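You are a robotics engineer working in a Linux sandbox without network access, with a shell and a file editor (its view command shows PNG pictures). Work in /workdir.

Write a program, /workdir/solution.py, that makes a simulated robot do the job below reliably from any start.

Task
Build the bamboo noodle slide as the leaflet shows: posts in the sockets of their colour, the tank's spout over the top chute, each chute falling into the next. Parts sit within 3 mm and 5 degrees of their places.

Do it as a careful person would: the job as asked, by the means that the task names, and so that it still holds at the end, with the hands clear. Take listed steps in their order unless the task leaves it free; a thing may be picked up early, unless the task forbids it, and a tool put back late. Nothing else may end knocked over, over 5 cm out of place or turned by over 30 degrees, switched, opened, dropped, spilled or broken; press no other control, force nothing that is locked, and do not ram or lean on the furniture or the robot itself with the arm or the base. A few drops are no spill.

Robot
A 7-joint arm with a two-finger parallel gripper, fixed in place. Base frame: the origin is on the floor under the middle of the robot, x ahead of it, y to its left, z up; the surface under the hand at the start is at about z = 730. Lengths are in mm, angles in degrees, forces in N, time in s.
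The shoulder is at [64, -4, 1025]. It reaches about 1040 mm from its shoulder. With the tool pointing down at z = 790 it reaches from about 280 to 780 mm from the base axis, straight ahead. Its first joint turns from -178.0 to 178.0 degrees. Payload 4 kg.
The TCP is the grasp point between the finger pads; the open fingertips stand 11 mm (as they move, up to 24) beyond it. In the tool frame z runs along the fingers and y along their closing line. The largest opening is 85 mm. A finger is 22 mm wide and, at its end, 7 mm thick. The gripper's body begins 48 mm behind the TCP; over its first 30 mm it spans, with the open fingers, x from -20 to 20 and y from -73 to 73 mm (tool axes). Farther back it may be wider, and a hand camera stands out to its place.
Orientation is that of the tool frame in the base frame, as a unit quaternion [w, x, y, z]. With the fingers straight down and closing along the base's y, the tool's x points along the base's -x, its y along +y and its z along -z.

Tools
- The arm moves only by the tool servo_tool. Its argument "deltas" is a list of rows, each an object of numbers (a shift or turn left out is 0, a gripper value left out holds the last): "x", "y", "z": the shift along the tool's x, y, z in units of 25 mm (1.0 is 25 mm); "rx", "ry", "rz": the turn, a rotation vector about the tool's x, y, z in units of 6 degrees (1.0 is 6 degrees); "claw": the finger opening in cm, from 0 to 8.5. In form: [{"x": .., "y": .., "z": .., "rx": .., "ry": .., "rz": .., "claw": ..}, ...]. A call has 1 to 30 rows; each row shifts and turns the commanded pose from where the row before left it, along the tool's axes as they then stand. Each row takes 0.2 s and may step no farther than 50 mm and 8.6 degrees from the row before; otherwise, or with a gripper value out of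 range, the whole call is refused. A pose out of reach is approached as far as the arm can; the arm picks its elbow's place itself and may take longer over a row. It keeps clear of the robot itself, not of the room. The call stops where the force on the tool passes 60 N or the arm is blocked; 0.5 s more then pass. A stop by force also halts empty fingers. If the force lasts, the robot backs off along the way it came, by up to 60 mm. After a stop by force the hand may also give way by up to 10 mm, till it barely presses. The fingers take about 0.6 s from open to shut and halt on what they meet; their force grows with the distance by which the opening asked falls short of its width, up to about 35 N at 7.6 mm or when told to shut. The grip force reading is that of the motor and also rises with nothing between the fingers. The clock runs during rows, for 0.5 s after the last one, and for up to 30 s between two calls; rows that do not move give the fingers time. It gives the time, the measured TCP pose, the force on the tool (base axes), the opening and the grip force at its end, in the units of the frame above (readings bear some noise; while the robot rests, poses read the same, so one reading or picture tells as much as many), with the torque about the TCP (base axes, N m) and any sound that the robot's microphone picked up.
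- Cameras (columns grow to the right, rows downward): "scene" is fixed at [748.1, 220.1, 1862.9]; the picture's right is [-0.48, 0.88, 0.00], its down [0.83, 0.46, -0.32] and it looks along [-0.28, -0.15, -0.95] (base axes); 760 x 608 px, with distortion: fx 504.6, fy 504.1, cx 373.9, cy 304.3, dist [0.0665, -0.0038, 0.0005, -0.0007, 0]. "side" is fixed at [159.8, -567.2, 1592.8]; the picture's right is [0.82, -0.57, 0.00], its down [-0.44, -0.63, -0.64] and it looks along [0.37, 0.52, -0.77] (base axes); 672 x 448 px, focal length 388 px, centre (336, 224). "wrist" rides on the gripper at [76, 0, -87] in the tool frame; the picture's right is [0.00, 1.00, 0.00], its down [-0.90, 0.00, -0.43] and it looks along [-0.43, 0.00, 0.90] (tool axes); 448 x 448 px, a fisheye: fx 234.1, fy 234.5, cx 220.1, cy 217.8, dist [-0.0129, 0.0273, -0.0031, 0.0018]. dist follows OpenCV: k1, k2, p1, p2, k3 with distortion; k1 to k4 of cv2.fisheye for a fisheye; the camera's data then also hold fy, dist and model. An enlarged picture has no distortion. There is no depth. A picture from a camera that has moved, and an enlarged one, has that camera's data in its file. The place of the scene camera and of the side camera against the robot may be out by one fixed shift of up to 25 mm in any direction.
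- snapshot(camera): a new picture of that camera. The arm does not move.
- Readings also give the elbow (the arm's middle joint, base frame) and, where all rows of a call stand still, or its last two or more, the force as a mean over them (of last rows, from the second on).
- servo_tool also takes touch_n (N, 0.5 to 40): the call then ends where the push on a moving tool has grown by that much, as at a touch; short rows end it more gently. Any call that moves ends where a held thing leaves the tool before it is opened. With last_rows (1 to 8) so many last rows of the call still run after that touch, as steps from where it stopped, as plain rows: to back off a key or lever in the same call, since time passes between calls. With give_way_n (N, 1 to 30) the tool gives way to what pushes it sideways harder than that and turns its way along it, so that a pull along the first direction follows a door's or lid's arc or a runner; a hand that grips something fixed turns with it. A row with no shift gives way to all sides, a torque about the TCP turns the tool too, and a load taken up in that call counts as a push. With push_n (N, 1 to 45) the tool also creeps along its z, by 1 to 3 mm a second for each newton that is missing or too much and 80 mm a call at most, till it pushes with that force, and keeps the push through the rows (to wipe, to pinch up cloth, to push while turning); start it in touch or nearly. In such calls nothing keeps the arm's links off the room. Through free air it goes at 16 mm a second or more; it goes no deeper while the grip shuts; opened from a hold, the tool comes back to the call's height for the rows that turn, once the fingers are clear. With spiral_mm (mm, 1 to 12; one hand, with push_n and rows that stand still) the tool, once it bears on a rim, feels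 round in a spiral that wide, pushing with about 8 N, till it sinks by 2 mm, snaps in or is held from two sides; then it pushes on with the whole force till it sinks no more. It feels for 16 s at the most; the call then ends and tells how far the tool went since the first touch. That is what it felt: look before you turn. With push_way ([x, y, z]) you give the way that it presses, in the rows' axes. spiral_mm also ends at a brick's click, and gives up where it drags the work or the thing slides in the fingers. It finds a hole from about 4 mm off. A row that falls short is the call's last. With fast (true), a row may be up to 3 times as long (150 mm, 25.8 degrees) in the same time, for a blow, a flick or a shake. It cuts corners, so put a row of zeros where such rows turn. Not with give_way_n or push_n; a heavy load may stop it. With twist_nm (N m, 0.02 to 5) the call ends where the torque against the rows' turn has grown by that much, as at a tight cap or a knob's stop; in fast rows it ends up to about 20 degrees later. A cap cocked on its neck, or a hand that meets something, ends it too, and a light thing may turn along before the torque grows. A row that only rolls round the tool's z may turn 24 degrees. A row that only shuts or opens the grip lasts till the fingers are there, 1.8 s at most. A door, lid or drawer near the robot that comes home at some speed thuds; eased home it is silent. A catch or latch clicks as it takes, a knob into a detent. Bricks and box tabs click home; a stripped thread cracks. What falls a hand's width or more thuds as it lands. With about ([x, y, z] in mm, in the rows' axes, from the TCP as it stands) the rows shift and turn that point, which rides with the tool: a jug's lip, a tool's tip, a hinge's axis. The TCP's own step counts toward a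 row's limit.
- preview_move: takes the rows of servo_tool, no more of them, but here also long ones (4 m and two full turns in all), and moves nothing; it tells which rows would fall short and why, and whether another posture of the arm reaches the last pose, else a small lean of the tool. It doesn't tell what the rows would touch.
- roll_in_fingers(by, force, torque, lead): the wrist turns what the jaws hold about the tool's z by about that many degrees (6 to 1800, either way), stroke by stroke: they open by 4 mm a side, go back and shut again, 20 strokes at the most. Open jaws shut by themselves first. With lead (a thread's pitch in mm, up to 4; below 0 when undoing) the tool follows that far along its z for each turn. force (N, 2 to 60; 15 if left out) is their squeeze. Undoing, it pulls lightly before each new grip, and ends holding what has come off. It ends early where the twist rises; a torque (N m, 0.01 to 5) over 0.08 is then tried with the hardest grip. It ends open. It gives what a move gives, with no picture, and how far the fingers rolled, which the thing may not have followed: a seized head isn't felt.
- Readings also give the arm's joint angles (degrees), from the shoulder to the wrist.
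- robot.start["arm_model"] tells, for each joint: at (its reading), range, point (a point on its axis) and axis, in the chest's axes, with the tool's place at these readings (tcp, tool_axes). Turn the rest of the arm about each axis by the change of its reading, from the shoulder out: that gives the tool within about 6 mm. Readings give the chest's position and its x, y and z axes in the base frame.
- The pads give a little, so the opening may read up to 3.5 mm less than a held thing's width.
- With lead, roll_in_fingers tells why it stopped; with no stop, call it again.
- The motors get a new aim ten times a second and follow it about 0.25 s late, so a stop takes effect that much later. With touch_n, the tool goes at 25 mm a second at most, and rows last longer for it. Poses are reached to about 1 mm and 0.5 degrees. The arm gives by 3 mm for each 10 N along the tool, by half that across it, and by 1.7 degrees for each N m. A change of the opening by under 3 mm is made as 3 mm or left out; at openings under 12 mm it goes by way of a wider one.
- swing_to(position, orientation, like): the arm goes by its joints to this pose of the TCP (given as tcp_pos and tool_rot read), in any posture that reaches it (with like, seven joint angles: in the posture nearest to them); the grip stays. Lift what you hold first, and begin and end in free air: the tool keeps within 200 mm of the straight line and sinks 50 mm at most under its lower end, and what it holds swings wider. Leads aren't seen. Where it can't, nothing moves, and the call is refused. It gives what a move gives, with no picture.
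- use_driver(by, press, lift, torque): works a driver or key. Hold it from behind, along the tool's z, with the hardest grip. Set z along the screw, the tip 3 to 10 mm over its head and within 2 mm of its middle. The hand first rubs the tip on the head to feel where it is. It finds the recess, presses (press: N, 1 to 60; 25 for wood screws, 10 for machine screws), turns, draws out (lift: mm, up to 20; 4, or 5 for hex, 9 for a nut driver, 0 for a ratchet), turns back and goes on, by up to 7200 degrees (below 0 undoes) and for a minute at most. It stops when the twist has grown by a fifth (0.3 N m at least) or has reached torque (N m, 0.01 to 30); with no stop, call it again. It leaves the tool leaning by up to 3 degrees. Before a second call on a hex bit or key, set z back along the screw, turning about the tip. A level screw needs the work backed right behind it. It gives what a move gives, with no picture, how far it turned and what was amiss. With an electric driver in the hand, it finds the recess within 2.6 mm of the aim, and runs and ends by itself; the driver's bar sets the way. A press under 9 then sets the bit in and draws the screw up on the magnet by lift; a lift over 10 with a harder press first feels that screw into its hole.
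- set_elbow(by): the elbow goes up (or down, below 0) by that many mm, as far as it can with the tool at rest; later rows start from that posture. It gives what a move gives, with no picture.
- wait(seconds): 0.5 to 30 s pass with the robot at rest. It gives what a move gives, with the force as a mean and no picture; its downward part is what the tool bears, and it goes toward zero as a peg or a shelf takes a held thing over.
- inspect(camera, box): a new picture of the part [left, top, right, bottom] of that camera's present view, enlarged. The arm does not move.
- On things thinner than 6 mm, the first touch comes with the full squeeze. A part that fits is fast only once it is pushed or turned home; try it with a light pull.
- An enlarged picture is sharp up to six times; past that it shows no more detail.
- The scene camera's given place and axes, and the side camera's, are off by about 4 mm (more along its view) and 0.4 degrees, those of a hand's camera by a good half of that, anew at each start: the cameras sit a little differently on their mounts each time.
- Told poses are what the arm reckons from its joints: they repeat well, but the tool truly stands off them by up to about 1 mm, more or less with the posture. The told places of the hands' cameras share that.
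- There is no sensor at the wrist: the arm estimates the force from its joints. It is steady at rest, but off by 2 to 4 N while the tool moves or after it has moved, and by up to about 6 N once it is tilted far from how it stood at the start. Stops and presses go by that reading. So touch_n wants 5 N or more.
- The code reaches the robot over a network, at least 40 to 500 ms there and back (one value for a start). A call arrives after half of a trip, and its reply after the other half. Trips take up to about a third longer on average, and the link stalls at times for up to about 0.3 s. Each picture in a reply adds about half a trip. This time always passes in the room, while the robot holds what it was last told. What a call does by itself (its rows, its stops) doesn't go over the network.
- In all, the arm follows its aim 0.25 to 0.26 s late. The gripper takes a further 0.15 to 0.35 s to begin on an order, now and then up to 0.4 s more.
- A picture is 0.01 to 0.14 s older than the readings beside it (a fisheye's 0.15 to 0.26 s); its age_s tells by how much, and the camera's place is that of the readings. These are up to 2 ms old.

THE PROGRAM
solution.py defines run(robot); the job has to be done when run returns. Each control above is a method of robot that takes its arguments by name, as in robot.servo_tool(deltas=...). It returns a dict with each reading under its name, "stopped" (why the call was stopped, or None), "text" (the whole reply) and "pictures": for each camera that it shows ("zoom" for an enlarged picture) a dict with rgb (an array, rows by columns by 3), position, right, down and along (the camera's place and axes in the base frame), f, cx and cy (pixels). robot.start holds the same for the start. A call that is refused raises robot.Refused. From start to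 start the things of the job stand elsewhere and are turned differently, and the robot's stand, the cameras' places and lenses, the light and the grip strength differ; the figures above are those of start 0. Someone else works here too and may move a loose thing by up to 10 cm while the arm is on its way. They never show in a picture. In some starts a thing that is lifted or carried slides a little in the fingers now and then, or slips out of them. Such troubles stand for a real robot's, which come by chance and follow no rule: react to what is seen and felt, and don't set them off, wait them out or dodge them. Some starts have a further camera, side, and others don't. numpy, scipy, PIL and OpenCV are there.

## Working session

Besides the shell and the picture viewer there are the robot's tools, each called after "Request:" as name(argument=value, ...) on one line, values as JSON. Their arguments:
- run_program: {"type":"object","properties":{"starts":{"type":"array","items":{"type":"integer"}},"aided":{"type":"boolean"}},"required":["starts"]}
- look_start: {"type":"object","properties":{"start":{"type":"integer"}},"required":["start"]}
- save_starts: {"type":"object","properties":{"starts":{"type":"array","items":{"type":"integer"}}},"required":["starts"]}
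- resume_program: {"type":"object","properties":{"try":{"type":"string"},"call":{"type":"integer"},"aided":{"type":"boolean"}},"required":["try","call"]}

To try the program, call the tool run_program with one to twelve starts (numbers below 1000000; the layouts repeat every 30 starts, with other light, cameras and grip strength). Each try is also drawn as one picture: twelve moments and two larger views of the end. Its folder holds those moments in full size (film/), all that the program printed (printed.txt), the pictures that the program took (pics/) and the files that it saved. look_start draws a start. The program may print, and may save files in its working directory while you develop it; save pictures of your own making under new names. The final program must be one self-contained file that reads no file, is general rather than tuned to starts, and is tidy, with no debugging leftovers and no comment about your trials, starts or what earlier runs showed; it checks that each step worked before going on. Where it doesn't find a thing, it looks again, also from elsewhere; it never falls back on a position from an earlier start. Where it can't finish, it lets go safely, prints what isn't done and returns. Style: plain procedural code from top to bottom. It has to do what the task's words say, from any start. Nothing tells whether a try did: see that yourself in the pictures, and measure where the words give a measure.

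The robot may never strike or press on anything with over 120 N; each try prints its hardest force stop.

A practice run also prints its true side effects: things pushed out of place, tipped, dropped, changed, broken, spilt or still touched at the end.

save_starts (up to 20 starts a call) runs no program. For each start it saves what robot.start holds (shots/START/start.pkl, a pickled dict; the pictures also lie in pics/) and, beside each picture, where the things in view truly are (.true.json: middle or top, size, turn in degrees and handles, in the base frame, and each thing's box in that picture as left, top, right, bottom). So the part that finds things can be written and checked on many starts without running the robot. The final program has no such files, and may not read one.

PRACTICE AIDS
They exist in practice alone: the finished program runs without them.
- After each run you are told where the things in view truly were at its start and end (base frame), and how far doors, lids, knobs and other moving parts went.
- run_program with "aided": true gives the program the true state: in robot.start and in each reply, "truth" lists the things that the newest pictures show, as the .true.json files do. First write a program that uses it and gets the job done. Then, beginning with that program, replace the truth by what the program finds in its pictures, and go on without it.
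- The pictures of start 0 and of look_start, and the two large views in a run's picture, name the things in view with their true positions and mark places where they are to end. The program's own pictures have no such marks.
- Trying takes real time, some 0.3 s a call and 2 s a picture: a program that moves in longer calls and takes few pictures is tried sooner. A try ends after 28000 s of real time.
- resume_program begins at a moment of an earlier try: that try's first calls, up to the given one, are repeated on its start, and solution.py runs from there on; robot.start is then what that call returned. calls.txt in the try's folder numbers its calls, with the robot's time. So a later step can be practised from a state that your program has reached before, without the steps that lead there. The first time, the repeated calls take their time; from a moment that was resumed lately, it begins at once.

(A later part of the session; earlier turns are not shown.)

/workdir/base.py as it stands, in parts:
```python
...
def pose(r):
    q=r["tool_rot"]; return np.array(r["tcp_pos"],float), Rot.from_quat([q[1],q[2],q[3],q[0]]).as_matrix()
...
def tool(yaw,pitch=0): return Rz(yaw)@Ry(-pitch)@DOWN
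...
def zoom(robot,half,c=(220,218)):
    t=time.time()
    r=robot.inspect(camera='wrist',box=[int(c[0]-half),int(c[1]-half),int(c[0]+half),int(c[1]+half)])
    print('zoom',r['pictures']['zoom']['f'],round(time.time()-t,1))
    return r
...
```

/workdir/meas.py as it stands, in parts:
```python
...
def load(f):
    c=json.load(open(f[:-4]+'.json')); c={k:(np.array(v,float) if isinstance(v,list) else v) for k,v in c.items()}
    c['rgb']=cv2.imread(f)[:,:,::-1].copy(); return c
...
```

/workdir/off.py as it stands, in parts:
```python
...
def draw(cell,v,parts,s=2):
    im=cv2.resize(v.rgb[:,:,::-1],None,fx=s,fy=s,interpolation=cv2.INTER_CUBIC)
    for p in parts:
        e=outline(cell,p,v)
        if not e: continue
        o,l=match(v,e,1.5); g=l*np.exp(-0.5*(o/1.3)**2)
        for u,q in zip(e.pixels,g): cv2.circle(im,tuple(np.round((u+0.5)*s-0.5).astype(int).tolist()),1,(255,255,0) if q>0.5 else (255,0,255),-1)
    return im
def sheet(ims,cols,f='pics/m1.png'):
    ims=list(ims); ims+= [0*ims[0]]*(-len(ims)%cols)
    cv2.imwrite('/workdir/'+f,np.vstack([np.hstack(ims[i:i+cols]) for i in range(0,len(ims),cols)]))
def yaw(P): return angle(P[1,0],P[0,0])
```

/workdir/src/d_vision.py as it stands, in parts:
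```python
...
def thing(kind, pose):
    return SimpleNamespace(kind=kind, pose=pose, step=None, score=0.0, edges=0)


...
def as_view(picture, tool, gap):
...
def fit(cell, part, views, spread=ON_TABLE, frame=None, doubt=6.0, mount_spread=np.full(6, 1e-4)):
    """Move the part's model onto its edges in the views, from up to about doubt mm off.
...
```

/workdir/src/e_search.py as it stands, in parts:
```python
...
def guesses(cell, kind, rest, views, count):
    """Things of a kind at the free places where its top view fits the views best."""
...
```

Request:
run_program(starts=[0,2])

```text
start 0: the program ran to its end; ended at 544 s after 357 calls; force stops 0; side effects: somen chute mid is still touched; picture: runs/013_start0/film.png
truly, at the start (base frame, mm): noodle slide board middle [432.0, 54.0, 752.0], turned -92.0 degrees; short bamboo post middle [310.0, 262.0, 758.0], turned 85.0 degrees; short bamboo post middle [444.0, 610.0, 758.0], turned 174.0 degrees; medium bamboo post middle [462.0, 343.0, 784.0], turned -69.0 degrees; medium bamboo post middle [558.0, 532.0, 784.0], turned -162.0 degrees; long bamboo post middle [390.0, 323.0, 808.0], turned -7.0 degrees; long bamboo post middle [620.0, 525.0, 808.0], turned 1.0 degrees; tank bamboo post middle [373.0, 422.0, 836.0], turned -95.0 degrees; bamboo chute middle [766.0, 374.0, 758.0], turned -45.0 degrees; bamboo chute middle [592.0, 389.0, 758.0], turned 90.0 degrees; bamboo chute middle [711.0, 214.0, 758.0], turned -9.0 degrees; bamboo water tank middle [321.0, -398.0, 760.0], turned -93.0 degrees; tank lid middle [343.0, -295.0, 744.0], turned 170.0 degrees; catch tub middle [368.0, -185.0, 751.0], turned -90.0 degrees; bamboo sieve middle [490.0, -199.0, 746.0], turned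 -94.0 degrees; dipping cup middle [492.0, -313.0, 754.0], turned 36.0 degrees
truly, at the end (base frame, mm): noodle slide board middle [432.0, 54.0, 752.0], turned -92.0 degrees; short bamboo post middle [348.0, -45.0, 778.0], turned 8.0 degrees; short bamboo post middle [352.0, 56.0, 778.0], turned 63.0 degrees; medium bamboo post middle [502.0, -74.0, 804.0], turned -116.0 degrees; medium bamboo post middle [402.0, -70.0, 804.0], turned 31.0 degrees; long bamboo post middle [390.0, 323.0, 808.0], turned -7.0 degrees; long bamboo post middle [620.0, 525.0, 808.0], turned 1.0 degrees; tank bamboo post middle [373.0, 422.0, 836.0], turned -95.0 degrees; bamboo chute middle [766.0, 374.0, 758.0], turned -45.0 degrees; bamboo chute middle [444.0, -123.0, 918.0], turned 177.0 degrees; bamboo chute middle [350.0, 4.0, 823.0], turned 88.0 degrees; bamboo water tank middle [321.0, -398.0, 760.0], turned -93.0 degrees; tank lid middle [343.0, -295.0, 744.0], turned 170.0 degrees; catch tub middle [360.0, 137.0, 771.0], turned -36.0 degrees; bamboo sieve middle [361.0, 135.0, 781.0], turned -39.0 degrees; dipping cup middle [442.0, 13.0, 774.0], turned 96.0 degrees
  -0.   -0.  ] at [557.95 532.74 730.  ]
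[314 479s]   gripped 29.5 off [-0.35 -0.08 -0.33 -0.05 -0.15 -0.02] j3 -1.2
[317 481s]    fit yellow 0.51 n141 d [ 0.69 -0.28 -0.3   0.06 -0.54  0.01] at [559.05 533.12 764.21]
[325 494s]    fit yellow 0.46 n153 d [-1.42  0.16 -0.22 -0.04  0.14 -0.04] at [ 398.64 -119.99  802.78]
[325 494s]    fit board 0.61 n273 d [-0.56  0.06 -0.15  0.01 -0.04  0.2 ] at [431.46  53.56 729.85]
[329 501s]   lowered -0.73 off [ 0.63  0.47 -0.74  0.29  0.1   0.02] force [0.9 0.  1.3] j3 0.7
[333 506s]    fit yellow 0.52 n155 d [ 0.28 -0.37  0.72  0.14  0.79 -0.01] at [400.9  -71.16 749.79]
[333 506s]   misfit 0.24 [ 1.08  0.73 -0.01  0.18 -0.69  0.02]
[333 506s] ==== STEP 9 chute real 531
[333 506s] take chute [593.38 389.76 730.  ] cost 1.3 tilt 0 joints [  36.   63.   52.   -0.   65. -126.] [-10.  24. 109.   0.  47.   8.]
[339 518s]    fit board 0.66 n98 d [ 0.03  0.04 -0.   -0.    0.    0.21] at [432.03  53.54 730.  ]
[339 518s]    fit chute 0.91 n282 d [-0.66 -0.37  0.    0.    0.   -0.01] at [592.72 389.39 730.  ]
[339 518s]    fit chute 0.78 n329 d [-0.26 -0.43  0.   -0.   -0.    0.12] at [768.14 372.91 730.  ]
[339 518s]    fit blue 0.78 n195 d [-0.33 -0.46 -0.    0.   -0.    0.  ] at [621.23 524.6  730.  ]
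[342 521s]    fit chute 0.80 n266 d [-1.24 -0.45  0.   -0.    0.    0.07] at [592.14 389.31 730.  ]
[346 527s]   gripped 45.2 off [-0.09 -0.16  0.2   0.08  0.08 -0.26] j3 1.1
[349 530s]    fit chute 0.66 n146 d [-1.01 -4.1  -9.84  9.56  0.89 -0.1 ] at [591.4  389.86 755.75]
[357 544s]    fit chute 0.66 n320 d [-0.77  0.84 -0.07  0.66  0.02  0.12] at [ 449.58 -121.32  891.99]
[357 544s]    fit yellow 0.45 n101 d [-0.39 -0.11  0.05  0.01 -0.01  0.  ] at [501.68 -74.43 750.05]
[357 544s]    fit yellow 0.24 n10 d [-0.46 -1.27 -0.02 -0.02  0.01 -0.  ] at [401.67 -71.71 749.99]
Traceback (most recent call last):
  File "solution.py", line 1135, in run
    try: _run(_Robot(robot))
         ~~~~^^^^^^^^^^^^^^^
  File "solution.py", line 1069, in run
    do_step(cell, number)
    ~~~~~~~^^^^^^^^^^^^^^
  File "solution.py", line 1104, in g
    try: r=f(*a, **k)
           ~^^^^^^^^^
  File "solution.py", line 1060, in do_step
    put(cell, job, number)
    ~~~^^^^^^^^^^^^^^^^^^^
  File "solution.py", line 1038, in put
    seat = sight_seat(cell, step, views)
  File "solution.py", line 987, in sight_seat
    raise RuntimeError(f"the {support.kind} isn't in its place")
RuntimeError: the yellow isn't in its place
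[357 544s] END real 573

start 2: the program ran to its end; ended at 142 s after 69 calls; force stops 0; side effects: somen cup0 is still touched; picture: runs/013_start2/film.png
truly, at the start (base frame, mm): noodle slide board middle [468.0, 130.0, 752.0], turned -90.0 degrees; short bamboo post middle [297.0, 327.0, 758.0], turned -6.0 degrees; short bamboo post middle [628.0, 401.0, 758.0], turned 178.0 degrees; medium bamboo post middle [303.0, 566.0, 784.0], turned 151.0 degrees; medium bamboo post middle [335.0, 391.0, 784.0], turned 3.0 degrees; long bamboo post middle [668.0, 336.0, 808.0], turned -176.0 degrees; long bamboo post middle [412.0, 376.0, 808.0], turned 51.0 degrees; tank bamboo post middle [401.0, 532.0, 836.0], turned -78.0 degrees; bamboo chute middle [484.0, 433.0, 758.0], turned -91.0 degrees; bamboo chute middle [537.0, 600.0, 758.0], turned 177.0 degrees; bamboo chute middle [689.0, 467.0, 758.0], turned -176.0 degrees; bamboo water tank middle [311.0, -261.0, 760.0], turned -108.0 degrees; tank lid middle [488.0, -293.0, 744.0], turned 4.0 degrees; catch tub middle [384.0, -135.0, 751.0], turned -91.0 degrees; bamboo sieve middle [518.0, -133.0, 746.0], turned -89.0 degrees; dipping cup middle [457.0, -410.0, 754.0], turned 51.0 degrees
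truly, at the end (base frame, mm): noodle slide board middle [468.0, 130.0, 752.0], turned -90.0 degrees; short bamboo post middle [297.0, 327.0, 758.0], turned -6.0 degrees; short bamboo post middle [628.0, 401.0, 758.0], turned 178.0 degrees; medium bamboo post middle [303.0, 566.0, 784.0], turned 151.0 degrees; medium bamboo post middle [335.0, 391.0, 784.0], turned 3.0 degrees; long bamboo post middle [668.0, 336.0, 808.0], turned -176.0 degrees; long bamboo post middle [412.0, 376.0, 808.0], turned 51.0 degrees; tank bamboo post middle [401.0, 532.0, 836.0], turned -78.0 degrees; bamboo chute middle [484.0, 433.0, 758.0], turned -91.0 degrees; bamboo chute middle [537.0, 600.0, 758.0], turned 177.0 degrees; bamboo chute middle [689.0, 467.0, 758.0], turned -176.0 degrees; bamboo water tank middle [311.0, -261.0, 760.0], turned -108.0 degrees; tank lid middle [488.0, -293.0, 744.0], turned 4.0 degrees; catch tub middle [384.0, -135.0, 751.0], turned -91.0 degrees; bamboo sieve middle [518.0, -133.0, 746.0], turned -89.0 degrees; dipping cup middle [458.0, -408.0, 789.0], turned 51.0 degrees
  730.  ] 1 1.0
[53 95s]    chute None 0.82 [483.14 432.35 730.  ] -91 1.0
[53 95s]    chute None 0.91 [534.56 600.88 730.  ] 177 1.0
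[53 95s]    flag None 0.78 [ 629.22 -229.94  735.94] 178 0.0
[53 95s]    tub None 0.75 [ 384.41 -133.54  730.  ] 3 1.0
[53 95s]    red None 0.66 [627.2  401.62 730.  ] 0 1.0
[53 95s]    cup None 0.67 [ 458.07 -408.29  730.  ] -1 1.0
[53 95s]    yellow None 0.65 [334.48 391.95 730.  ] -1 1.0
[53 95s]    blue None 0.7 [667.35 337.39 730.  ] -1 1.0
[53 95s]    red None 0.63 [296.6  327.84 730.  ] 4 1.0
[53 95s]    blue None 0.6 [411.79 377.25 730.  ] -2 1.0
[53 95s]    cup None 0.61 [ 658.77 -359.65  730.  ] 6 1.0
[53 95s]    yellow None 0.69 [302.31 566.28 730.  ] -1 1.0
[53 95s]    white None 0.69 [401.36 532.68 730.  ] -8 1.0
[53 95s]    tank None 0.55 [ 317.43 -243.74  730.  ] -108 1.0
[53 95s]    leaflet None 0.5 [ 501.63 -801.07  730.  ] 0 1.0
[53 95s] ==== STEP 0 cup real 87
[53 95s] take cup [ 458.07 -408.29  730.  ] cost 0.4 tilt 0 joints [-46.  52.  79.   0.  49.  -0.] [ 22.  41. 101.  -0.  38.  -7.]
[59 130s]    fit lid 0.83 n131 d [ 0.56 -0.61 -0.    0.    0.   -0.  ] at [ 489.07 -291.76  730.  ]
[59 130s]    fit cup 0.60 n128 d [ 1.03 -0.83  0.    0.    0.   -0.  ] at [ 459.1  -409.11  730.  ]
[59 130s]    fit cup 0.63 n125 d [ 0.53 -1.14  0.    0.   -0.   -0.  ] at [ 659.31 -360.79  730.  ]
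[62 133s]    fit cup 0.53 n125 d [ 0.81 -0.46 -0.   -0.   -0.    0.  ] at [ 458.88 -408.75  730.  ]
[66 139s]   gripped 54.8 off [-0.1  -0.4  -0.2   0.11 -0.04  0.18] j3 -0.5
[69 142s]    fit cup 0.16 n73 d [0.06 0.13 1.03 0.7  1.01 0.01] at [ 458.62 -408.29  765.83]
Traceback (most recent call last):
  File "solution.py", line 1135, in run
    try: _run(_Robot(robot))
         ~~~~^^^^^^^^^^^^^^^
  File "solution.py", line 1069, in run
    do_step(cell, number)
    ~~~~~~~^^^^^^^^^^^^^^
  File "solution.py", line 1104, in g
    try: r=f(*a, **k)
           ~^^^^^^^^^
  File "solution.py", line 1059, in do_step
    take(cell, job)
    ~~~~^^^^^^^^^^^
  File "solution.py", line 1104, in g
    try: r=f(*a, **k)
           ~^^^^^^^^^
  File "solution.py", line 968, in take
    sight_held(cell, [look(cell, apply(cell.tool @ cell.grip, model(part.kind).cloud))])
    ~~~~~~~~~~^^^^^^^^^^^^^^^^^^^^^^^^^^^^^^^^^^^^^^^^^^^^^^^^^^^^^^^^^^^^^^^^^^^^^^^^^^
  File "solution.py", line 932, in sight_held
    raise RuntimeError(f"the {part.kind} isn't seen in the fingers")
RuntimeError: the cup isn't seen in the fingers
[69 142s] END real 112
```

```bash
cd /workdir; cat runs/013_start0/printed.txt | cut -c1-170 | grep -v "0.    0.  " | head -150; ls runs/013_start0 runs/013_start2
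```

```text
[33 41s] search missing []
[52 94s]    fit board 0.70 n8338 d [ 3.31  3.23  0.   -0.   -0.    0.17] at [432.01  53.49 730.  ]
[52 94s] search missing []
[52 94s] search missing []
[52 94s] mount [-1.54 -3.43  0.96  0.06 -0.1  -0.02]
[52 94s]    board None 0.7 [432.   53.5 730. ] -92 1.0
[52 94s]    chute None 0.88 [593.38 389.76 730.  ] 90 1.0
[52 94s]    chute None 0.85 [713.14 213.09 730.  ] -9 1.0
[52 94s]    lid None 0.84 [ 342.17 -296.75  730.  ] 1 1.0
[52 94s]    chute None 0.88 [768.4  373.34 730.  ] -45 1.0
[52 94s]    sieve None 0.76 [ 490.03 -200.45  730.  ] 1 1.0
[52 94s]    yellow None 0.69 [462.96 343.25 730.  ] -1 1.0
[52 94s]    flag None 0.73 [ 668.94 -244.06  735.94] -168 -0.0
[52 94s]    tub None 0.69 [ 367.92 -186.91  730.  ] 0 1.0
[52 94s]    white None 0.71 [374.19 421.91 730.  ] 4 1.0
[52 94s]    red None 0.64 [311.4 262.  730. ] 0 1.0
[52 94s]    blue None 0.65 [390.65 323.23 730.  ] 2 1.0
[52 94s]    cup None 0.61 [ 597.76 -340.    730.  ] -1 1.0
[52 94s]    yellow None 0.67 [559.58 532.49 730.  ] 0 1.0
[52 94s]    blue None 0.66 [621.56 525.05 730.  ] 0 1.0
[52 94s]    leaflet None 0.66 [ 705.46 -269.78  730.  ] -1 1.0
[52 94s]    cup None 0.6 [ 491.11 -314.46  730.  ] -2 1.0
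[52 94s]    tank None 0.55 [ 321.3  -382.51  730.  ] -93 1.0
[52 94s]    red None 0.49 [445.35 610.51 730.  ] 3 1.0
[52 94s] ==== STEP 0 cup real 89
[52 94s] take cup [ 597.76 -340.    730.  ] cost 0.4 tilt 0 joints [-32.  60.  60.   0.  60.   2.] [ 14.  36. 113.   0.  31.  -1.]
[58 130s]    fit leaflet 0.77 n204 d [-2.1  -3.48 -0.   -0.   -0.   -0.1 ] at [ 703.36 -273.11  730.  ]
[65 140s]   gripped 53.2 off [ 0.26 -0.15  0.8  -0.06 -0.22  0.34] j3 -0.1
[68 142s]    fit cup 0.43 n83 d [-0.55  0.37 -0.47  0.03  0.4  -0.03] at [ 596.99 -338.51  764.33]
[76 152s]    fit cup 0.27 n106 d [-0.02  0.25 -0.23  0.3   0.74 -0.01] at [468.95  48.98 789.69]
[76 152s]    fit board 0.47 n226 d [-0.09  0.73 -0.16  0.02 -0.07  0.09] at [431.94  54.23 729.84]
[80 159s]   lowered -0.31 off [-0.75  0.35 -0.31 -0.24 -0.07 -0.15] force [0.2 0.1 4.7] j3 -0.2
[84 164s]    fit cup 0.45 n118 d [-0.04  0.17  0.06 -0.26  0.61  0.  ] at [459.1   98.14 749.64]
[84 164s]   misfit 0.29 [-0.48  0.23 -0.25 -0.12 -0.72 -0.15]
[84 164s] ==== STEP 1 cup real 140
[84 164s] take cup [ 491.11 -314.46  730.  ] cost 0.6 tilt 0 joints [-36.  49.  88.   0.  44.   5.] [  2.  34. 118.   0.  28.  26.]
[89 170s]    fit lid 0.79 n132 d [0.13 0.07 0.   0.   0.   0.  ] at [ 342.31 -296.68  730.  ]
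[96 180s]   gripped 53.5 off [ 0.62  0.54 -0.2   0.41 -0.24 -0.09] j3 1.0
[99 182s]    fit cup 0.35 n90 d [-0.05 -0.53 -0.56  0.41  0.07 -0.02] at [ 491.46 -314.05  764.14]
[106 191s]    fit cup 0.30 n110 d [ 0.04  0.31 -0.37 -0.34  0.56  0.01] at [465.5  -30.92 789.98]
[106 191s]    fit board 0.46 n214 d [-0.24  0.82 -0.03  0.02 -0.06 -0.02] at [431.78  54.33 729.97]
[110 197s]   lowered -0.49 off [ 0.9   0.11 -0.49  0.1  -0.39 -0.09] force [0.4 0.1 0.3] j3 -0.6
[114 202s]    fit cup 0.43 n125 d [ 0.27 -0.22  0.14 -0.38  0.1  -0.  ] at [441.66  12.99 749.62]
[114 202s]   misfit 0.27 [ 0.87  0.55 -0.35  0.39 -0.65 -0.09]
[114 202s] ==== STEP 2 tub real 182
[114 202s] take tub [ 367.92 -186.91  730.  ] cost 0.9 tilt 0 joints [-24.  35. 120.   0.  24. -21.] [ 32.  30. 125.   0.  24. -19.]
[126 219s]   gripped 5.2 off [-0.13 -0.6  -0.1  -0.04 -0.11  0.01] j3 0.9
[129 221s]    fit tub 0.52 n136 d [ 1.1   0.34  0.   -0.35  0.16  0.14] at [ 369.74 -186.    764.72]
[136 230s]    fit tub 0.50 n162 d [-1.4  -0.39 -1.74  0.06  0.11  0.03] at [369.45  86.19 788.52]
[136 230s]    fit board 0.57 n317 d [-0.16  1.03  0.33  0.07 -0.01  0.07] at [431.84  54.55 730.33]
[140 237s]   lowered -1.83 off [ 0.15  0.31 -1.79 -0.06 -0.03  0.09] force [ 0.3  1.1 -0.8] j3 -0.2
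[144 241s]    fit tub 0.49 n138 d [ 0.55  0.24  0.43 -0.1   0.29 -0.  ] at [360.39 136.83 749.05]
[144 241s]   misfit 0.53 [ 0.62  0.4  -1.36 -0.09  0.28  0.09]
[144 241s] ==== STEP 3 sieve real 229
[144 241s] take sieve [ 490.03 -200.45  730.  ] cost 1.9 tilt 0 joints [-31.  42. 100.  -0.  38.   1.] [ 16.  26. 126.   0.  28.  11.]
[153 253s]    fit sieve 0.82 n145 d [-0.15  0.79 -0.   -0.   -0.   -0.  ] at [ 489.88 -199.66  730.  ]
[157 259s]   gripped 13.2 off [ 0.08  0.01 -0.6   0.08 -0.14 -0.28] j3 1.1
[160 261s]    fit sieve 0.71 n125 d [ 0.31  0.49  0.19  2.66 -0.76 -0.02] at [ 490.45 -199.02  764.23]
[167 270s]    fit sieve 0.62 n192 d [-0.16  1.22 -0.29  0.18 -0.33 -0.07] at [383.52  91.64 826.77]
[167 270s]    fit tub 0.62 n100 d [ 0.82  0.5  -0.11  0.   -0.02 -0.  ] at [360.97 135.87 749.89]
[171 278s]   lowered 0.56 off [-0.13 -0.43  0.94 -0.48 -0.07 -0.23] force [0.1 0.7 8.4] j3 -1.1
[175 282s]    fit sieve 0.73 n152 d [ 0.21 -0.81 -0.35 -0.56 -0.63 -0.  ] at [361.25 135.34 764.48]
[175 282s]   misfit 0.26 [-0.02  0.6   0.59  0.31  0.23 -0.23]
[175 282s] ==== STEP 4 red real 277
[175 282s] take red [311.4 262.  730. ] cost 7.3 tilt 0 joints [ 46.  34. 122.  -0.  23.  29.] [ -9.  27. 134.   0.  19.   7.]
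[180 290s]    fit white 0.66 n81 d [ 0.25  0.18 -0.   -0.   -0.   -0.  ] at [374.44 422.09 730.  ]
[180 290s]    fit red 0.57 n154 d [-0.23  0.41  0.   -0.   -0.   -0.  ] at [311.17 262.41 730.  ]
[180 290s]    fit blue 0.67 n167 d [-0.03  0.2   0.   -0.   -0.   -0.  ] at [390.62 323.43 730.  ]
[183 294s]    fit red 0.59 n121 d [-1.16  1.5  -0.   -0.   -0.   -0.  ] at [310.25 263.51 730.  ]
[187 300s]   gripped 29.5 off [-0.28  0.13 -0.    0.13  0.39 -0.04] j3 -1.3
[190 303s]    fit red 0.42 n90 d [-0.82 -1.05 -0.96 -0.58  0.24 -0.04] at [309.8  261.97 764.24]
[198 313s]    fit red 0.53 n94 d [-0.3  -0.25  0.29 -0.05  0.25  0.03] at [346.16 -95.54 802.92]
[198 313s]    fit board 0.51 n161 d [-0.47  0.83  0.02  0.01 -0.02  0.15] at [431.54  54.33 730.02]
[202 320s]   lowered -0.47 off [ 0.5  -0.15 -0.46  0.1  -0.47 -0.04] force [-1.4  0.   4.1] j3 0.0
[206 324s]    fit red 0.45 n102 d [ 0.58 -0.49 -0.1  -0.08 -0.11  0.  ] at [348.   -45.06 749.42]
[206 324s]   misfit 0.24 [-0.14  0.36 -0.56  0.18 -0.36 -0.04]
[206 324s] ==== STEP 5 red real 328
[206 324s] take red [445.35 610.51 730.  ] cost 9.0 tilt 12 joints [ 63.  71.  34.  12.  72. 102.] [ 18.  31. 125.  14.  34.  27.]
[219 345s]   gripped 29.5 off [-0.42  0.04  0.19  0.18  0.1  -0.05] j3 -0.9
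[222 347s]    fit red 0.38 n90 d [ 0.9  -0.1  -0.56 -0.03 -0.98  0.01] at [444.53 610.65 764.24]
[230 359s]    fit red 0.43 n97 d [-0.97 -0.71  0.49 -0.17  0.4  -0.04] at [308.26  80.8  802.73]
[230 359s]    fit board 0.54 n89 d [ 0.09  1.08  0.37  0.01 -0.   -0.01] at [432.09  54.59 730.37]
[234 366s]   lowered -0.35 off [ 0.67 -0.01 -0.35  0.06 -0.18  0.28] force [-1.2 -1.1  6. ] j3 1.7
[238 370s]    fit red 0.46 n107 d [ 0.04  0.13 -0.91 -0.72  0.27 -0.  ] at [351.62  54.92 749.11]
[238 370s]   misfit 0.45 [ 0.91  0.04 -1.26  0.21 -0.94  0.28]
[238 370s] ==== STEP 6 chute real 380
[238 370s] take chute [713.14 213.09 730.  ] cost 2.1 tilt 0 joints [ 18.  68.  41.  -0.  71. -27.] [  1.  19. 132.   0.  29.  87.]
[247 384s]    fit chute 0.81 n254 d [-0.28  0.39  0.   -0.   -0.   -0.06] at [712.87 213.48 730.  ]
[251 390s]   gripped 45.2 off [-0.44 -1.06  0.1  -0.   -0.   -0.1 ] j3 0.6
[254 392s]    fit chute 0.67 n107 d [ 0.08  0.95  2.05 -0.11 -0.22  0.04] at [713.46 213.58 766.86]
[262 406s]    fit chute 0.67 n226 d [-0.99  0.09  0.11 -0.11 -0.16  0.04] at [399.2    2.44 842.26]
[262 406s]    fit red 0.27 n18 d [ 0.13  0.13 -0.02 -0.   -0.   -0.  ] at [348.21 -45.18 749.98]
[266 412s]   lowered 1.9 off [ 0.11 -0.33  1.9  -0.25  0.03  0.19] force [0.3 1.3 6.5] j3 -1.0
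[270 417s]    fit chute 0.86 n254 d [-0.15 -0.57 -0.36  1.03 -0.2  -0.11] at [350.4    5.34 796.53]
[270 417s]   misfit 0.54 [ 0.04 -0.28  1.56 -0.4  -1.01  0.08]
[270 417s] ==== STEP 7 yellow real 430
[270 417s] take yellow [462.96 343.25 730.  ] cost 0.4 tilt 0 joints [40. 44. 87.  0. 49.  4.] [-10.  34. 103.   0.  43.   7.]
[275 426s]    fit board 0.72 n727 d [-0.03  0.6  -0.   -0.   -0.   -0.09] at [431.97  54.1  730.  ]
[275 426s]    fit chute 0.88 n265 d [-0.46  0.4   0.   -0.   -0.    0.07] at [592.92 390.17 730.  ]
[285 438s]    fit yellow 0.42 n135 d [-0.59 -0.11 -0.06 -0.23  0.22  0.01] at [461.75 344.16 764.94]
[293 448s]    fit yellow 0.45 n154 d [-0.11 -0.24 -0.1  -0.36 -0.07 -0.01] at [ 500.53 -125.03  802.34]
[293 448s]    fit board 0.52 n214 d [ 1.16  0.45  0.33  0.   -0.01 -0.52] at [433.16  53.95 730.33]
[297 455s]   lowered -0.49 off [ 0.26 -0.14 -0.49  0.25  0.1  -0.22] force [ 1.6 -0.2  0. ] j3 0.3
[301 459s]    fit yellow 0.42 n142 d [ 0.3  -0.43 -0.35  0.1   0.35 -0.  ] at [501.77 -74.7  749.49]
[301 459s]   misfit 0.28 [ 0.28  0.2  -0.84  0.16 -0.26 -0.22]
[301 459s] ==== STEP 8 yellow real 481
[301 459s] take yellow [559.58 532.49 730.  ] cost 1.9 tilt 12 joints [ 51.  69.  32.  11.  74. 111.] [-10.  31. 111.   2.  50.   6.]
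[307 470s]    fit chute 0.86 n316 d [-1.06  1.22  0.   -0.   -0.   -0.09] at [592.32 390.99 730.  ]
[307 470s]    fit chute 0.72 n122 d [-0.48  1.35 -0.   -0.   -0.    0.63] at [767.92 374.7  730.  ]
[314 479s]   gripped 29.5 off [-0.35 -0.08 -0.33 -0.05 -0.15 -0.02] j3 -1.2
[317 481s]    fit yellow 0.51 n141 d [ 0.69 -0.28 -0.3   0.06 -0.54  0.01] at [559.05 533.12 764.21]
[325 494s]    fit yellow 0.46 n153 d [-1.42  0.16 -0.22 -0.04  0.14 -0.04] at [ 398.64 -119.99  802.78]
[325 494s]    fit board 0.61 n273 d [-0.56  0.06 -0.15  0.01 -0.04  0.2 ] at [431.46  53.56 729.85]
[329 501s]   lowered -0.73 off [ 0.63  0.47 -0.74  0.29  0.1   0.02] force [0.9 0.  1.3] j3 0.7
[333 506s]    fit yellow 0.52 n155 d [ 0.28 -0.37  0.72  0.14  0.79 -0.01] at [400.9  -71.16 749.79]
[333 506s]   misfit 0.24 [ 1.08  0.73 -0.01  0.18 -0.69  0.02]
[333 506s] ==== STEP 9 chute real 531
[333 506s] take chute [593.38 389.76 730.  ] cost 1.3 tilt 0 joints [  36.   63.   52.   -0.   65. -126.] [-10.  24. 109.   0.  47.   8.]
[339 518s]    fit chute 0.78 n329 d [-0.26 -0.43  0.   -0.   -0.    0.12] at [768.14 372.91 730.  ]
[346 527s]   gripped 45.2 off [-0.09 -0.16  0.2   0.08  0.08 -0.26] j3 1.1
[349 530s]    fit chute 0.66 n146 d [-1.01 -4.1  -9.84  9.56  0.89 -0.1 ] at [591.4  389.86 755.75]
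[357 544s]    fit chute 0.66 n320 d [-0.77  0.84 -0.07  0.66  0.02  0.12] at [ 449.58 -121.32  891.99]
[357 544s]    fit yellow 0.45 n101 d [-0.39 -0.11  0.05  0.01 -0.01  0.  ] at [501.68 -74.43 750.05]
[357 544s]    fit yellow 0.24 n10 d [-0.46 -1.27 -0.02 -0.02  0.01 -0.  ] at [401.67 -71.71 749.99]
Traceback (most recent call last):
  File "solution.py", line 1135, in run
    try: _run(_Robot(robot))
         ~~~~^^^^^^^^^^^^^^^
  File "solution.py", line 1069, in run
    do_step(cell, number)
    ~~~~~~~^^^^^^^^^^^^^^
  File "solution.py", line 1104, in g
    try: r=f(*a, **k)
           ~^^^^^^^^^
  File "solution.py", line 1060, in do_step
    put(cell, job, number)
    ~~~^^^^^^^^^^^^^^^^^^^
  File "solution.py", line 1038, in put
    seat = sight_seat(cell, step, views)
  File "solution.py", line 987, in sight_seat
    raise RuntimeError(f"the {support.kind} isn't in its place")
RuntimeError: the yellow isn't in its place
[357 544s] END real 573
runs/013_start0:
calls.txt
film
film.png
looks.pkl
pics
printed.txt
solution.py
state00.pkl
state01.pkl
state02.pkl
state03.pkl
state04.pkl
state05.pkl
state06.pkl
state07.pkl
state08.pkl
state09.pkl

runs/013_start2:
calls.txt
film
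film.png
looks.pkl
pics
printed.txt
solution.py
state00.pkl
```

```bash
cd /workdir; cat >> off.py <<'E'
def looks(run):
    L=pickle.load(open(f'/workdir/runs/{run}/looks.pkl','rb')); F=sorted(glob.glob(f'/workdir/runs/{run}/pics/*zoom.png'),key=lambda f:int(os.path.basename(f).split('_')[0]))
    assert len(L)==len(F),(len(L),len(F))
    return list(zip(L,F))
def restore(st,f=None):
    cell=SimpleNamespace(mount=st['mount'],things=[],tool=st['tool'],aim=st['tool'],gap=st['gap'],grip=st['grip'],**st['extra'])
    for k,P,n in st['things']:
        cell.things.append(thing(k,P)); cell.things[-1].step=n
    cell.board=next((p for p in cell.things if p.kind=='board'),None); cell.held=None if st['held'] is None else cell.things[st['held']]
    if cell.held: cell.held.pose=cell.tool@cell.grip
    if f is None: return cell
    c=json.load(open(f[:-4]+'.json')); c['rgb']=cv2.imread(f)[:,:,::-1].copy()
    v=as_view(c,st['tool'],st['gap']); v.rgb=c['rgb']; v.file=f; v.calls=st['calls']
    return cell,v
def show(run,calls,cols=3,s=1.5,overlay=True):
    ims=[]
    for st,f in looks(run):
        if st['calls'] in calls:
            cell,v=restore(st,f); im=draw(cell,v,cell.things if overlay else [],s); cv2.putText(im,f"{run} {st['calls']}",(5,20),0,0.6,(255,255,255),2); ims.append(im)
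    return ims
E
python -c "
from off import *
print([s['calls'] for s,f in looks('013_start0')]); print([s['calls'] for s,f in looks('013_start2')])
sheet(show('013_start2',[62,69])+show('013_start0',[342,349,355,357]),3)
"
```

```text
[6, 9, 12, 15, 18, 21, 24, 27, 30, 33, 37, 40, 43, 46, 49, 52, 58, 61, 68, 74, 76, 84, 89, 92, 99, 104, 106, 114, 119, 122, 129, 134, 136, 144, 150, 153, 160, 165, 167, 175, 180, 183, 190, 196, 198, 206, 212, 215, 222, 228, 230, 238, 244, 247, 254, 260, 262, 270, 275, 278, 285, 291, 293, 301, 307, 310, 317, 323, 325, 333, 339, 342, 349, 355, 357]
[6, 9, 12, 15, 18, 21, 24, 27, 30, 33, 38, 41, 44, 47, 50, 53, 59, 62, 69]
```

View /workdir/pics/m1.png

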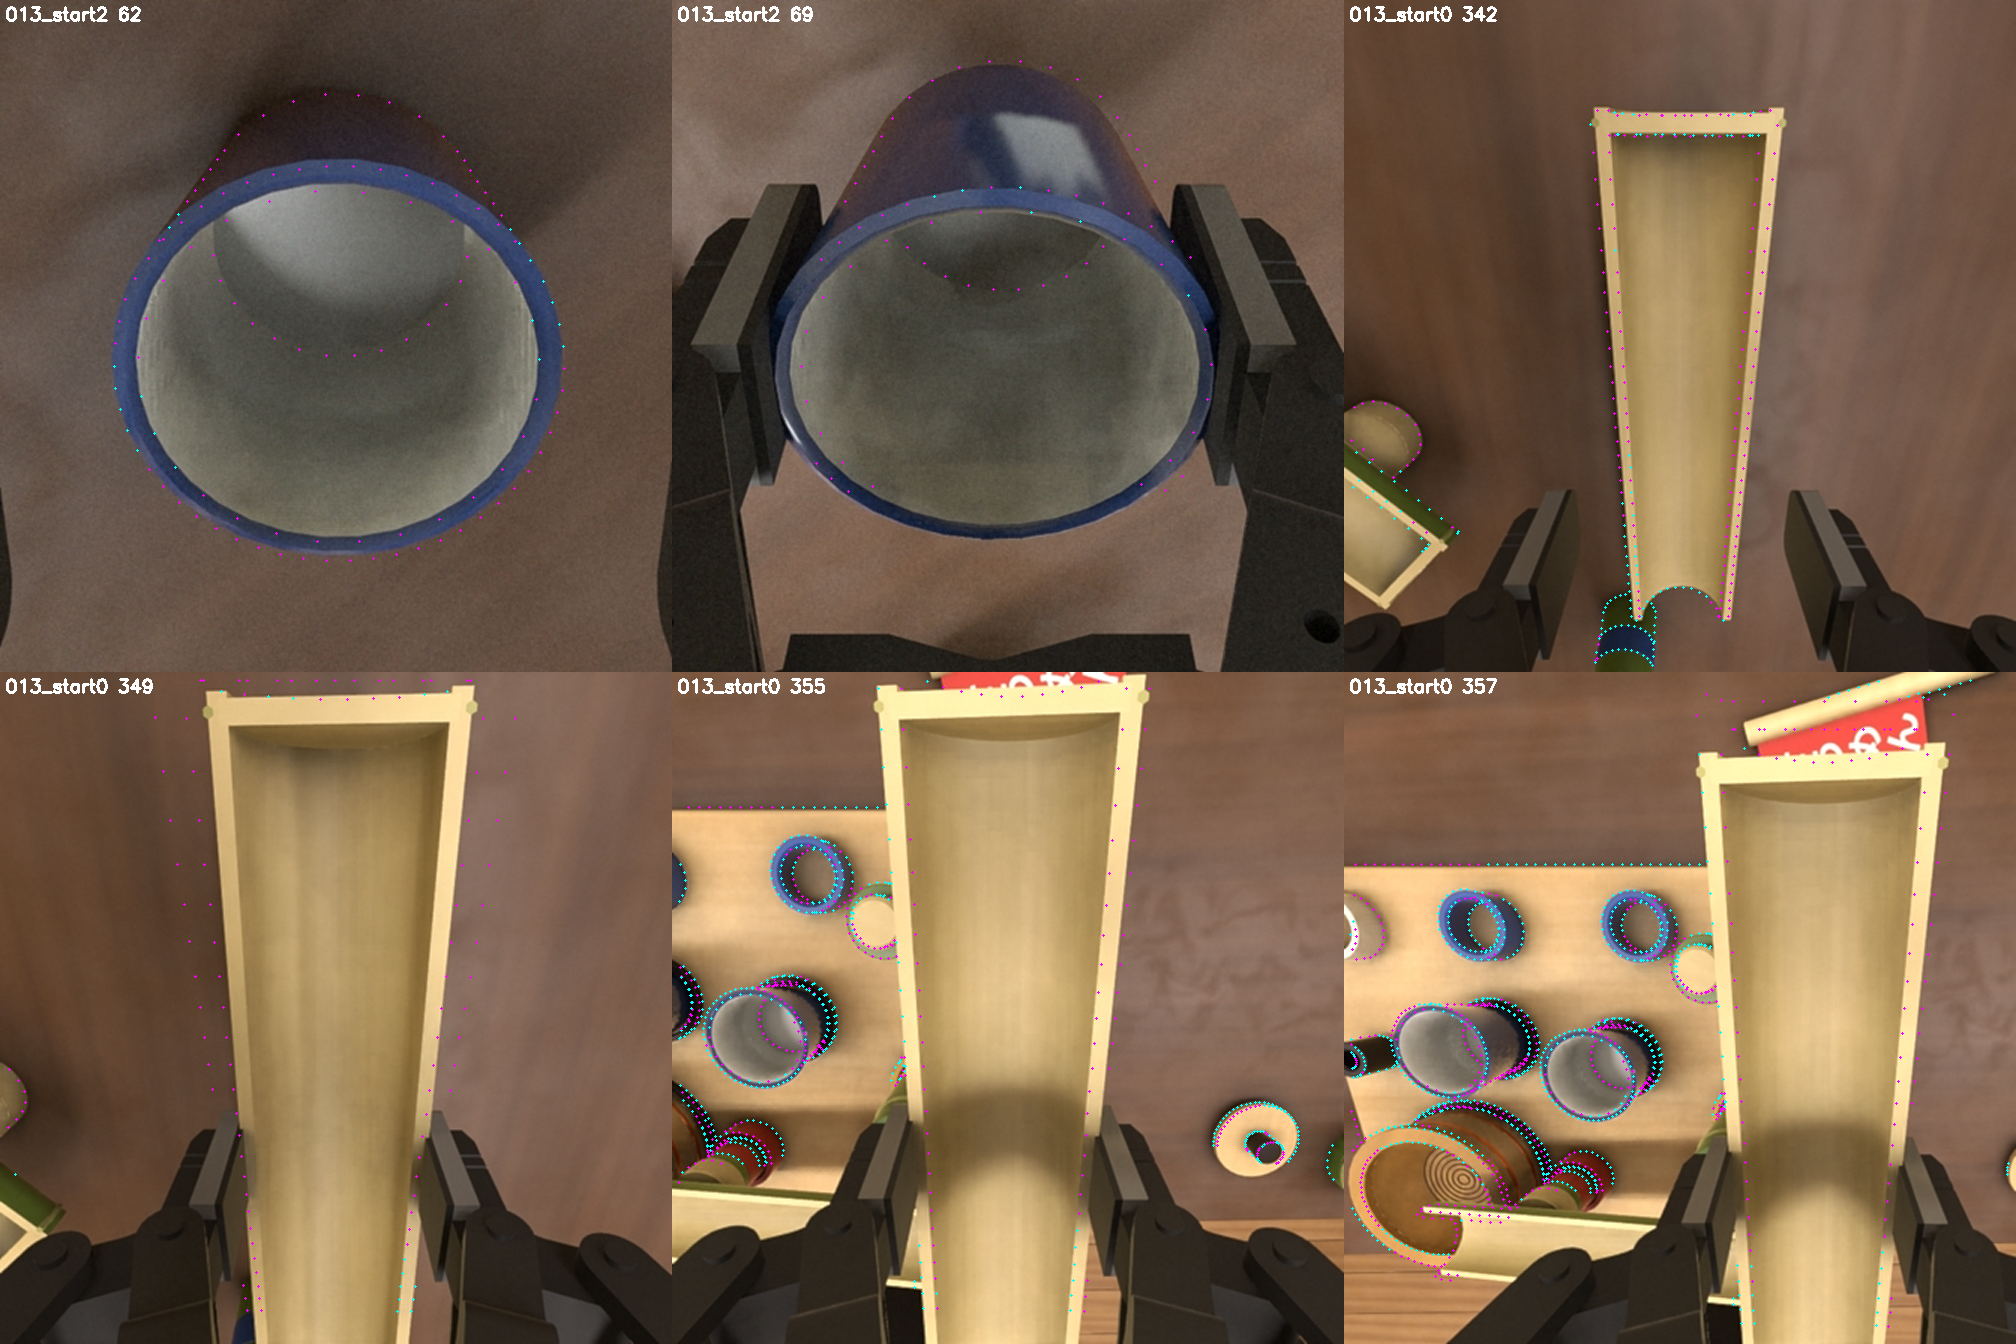

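```bash
cd /workdir; python -c "
from off import *
st=pickle.load(open('runs/013_start2/state00.pkl','rb')); cell=restore(st)
V=[restore(s,f)[1] for s,f in looks('013_start2')[:10]]
sheet([draw(cell,v,cell.things,1) for v in V]+[cv2.resize(cv2.imread('runs/013_start2/pics/000_scene.png'),(448,448))],4)
cell.things=[p for p in cell.things if p.kind!='leaflet']
for p in guesses(cell,'leaflet',np.eye(4),V,8):
    P=p.pose; print(P[:2,3],[round(float(fit(cell,p,V,doubt=28)),2) for i in range(3)],p.pose[:2,3],round(yaw(p.pose)),p.edges)
"
```

```text
[ 507.5 -800. ] [0.49, 0.49, 0.5] [ 501.53 -801.07] 0 124
[ 804.65 -100.94] [0.15, 0.22, 0.26] [790.45 -68.67] 13 339
[795.65 -67.94] [0.29, 0.24, 0.29] [777.01 -72.44] 14 364
[783.65 -22.94] [0.2, 0.17, 0.17] [780.74 -34.73] 10 360
[ 726.65 -106.94] [0.75, 0.75, 0.75] [724.13 -86.26] 14 531
[ 777.59 -169.41] [0.11, 0.1, 0.1] [ 758.2  -172.37] 43 490
[ 762.59 -109.41] [0.09, 0.09, 0.1] [ 745.32 -104.7 ] 37 567
[714.65 -55.94] [0.4, 0.4, 0.4] [715.85 -53.38] 14 536
```

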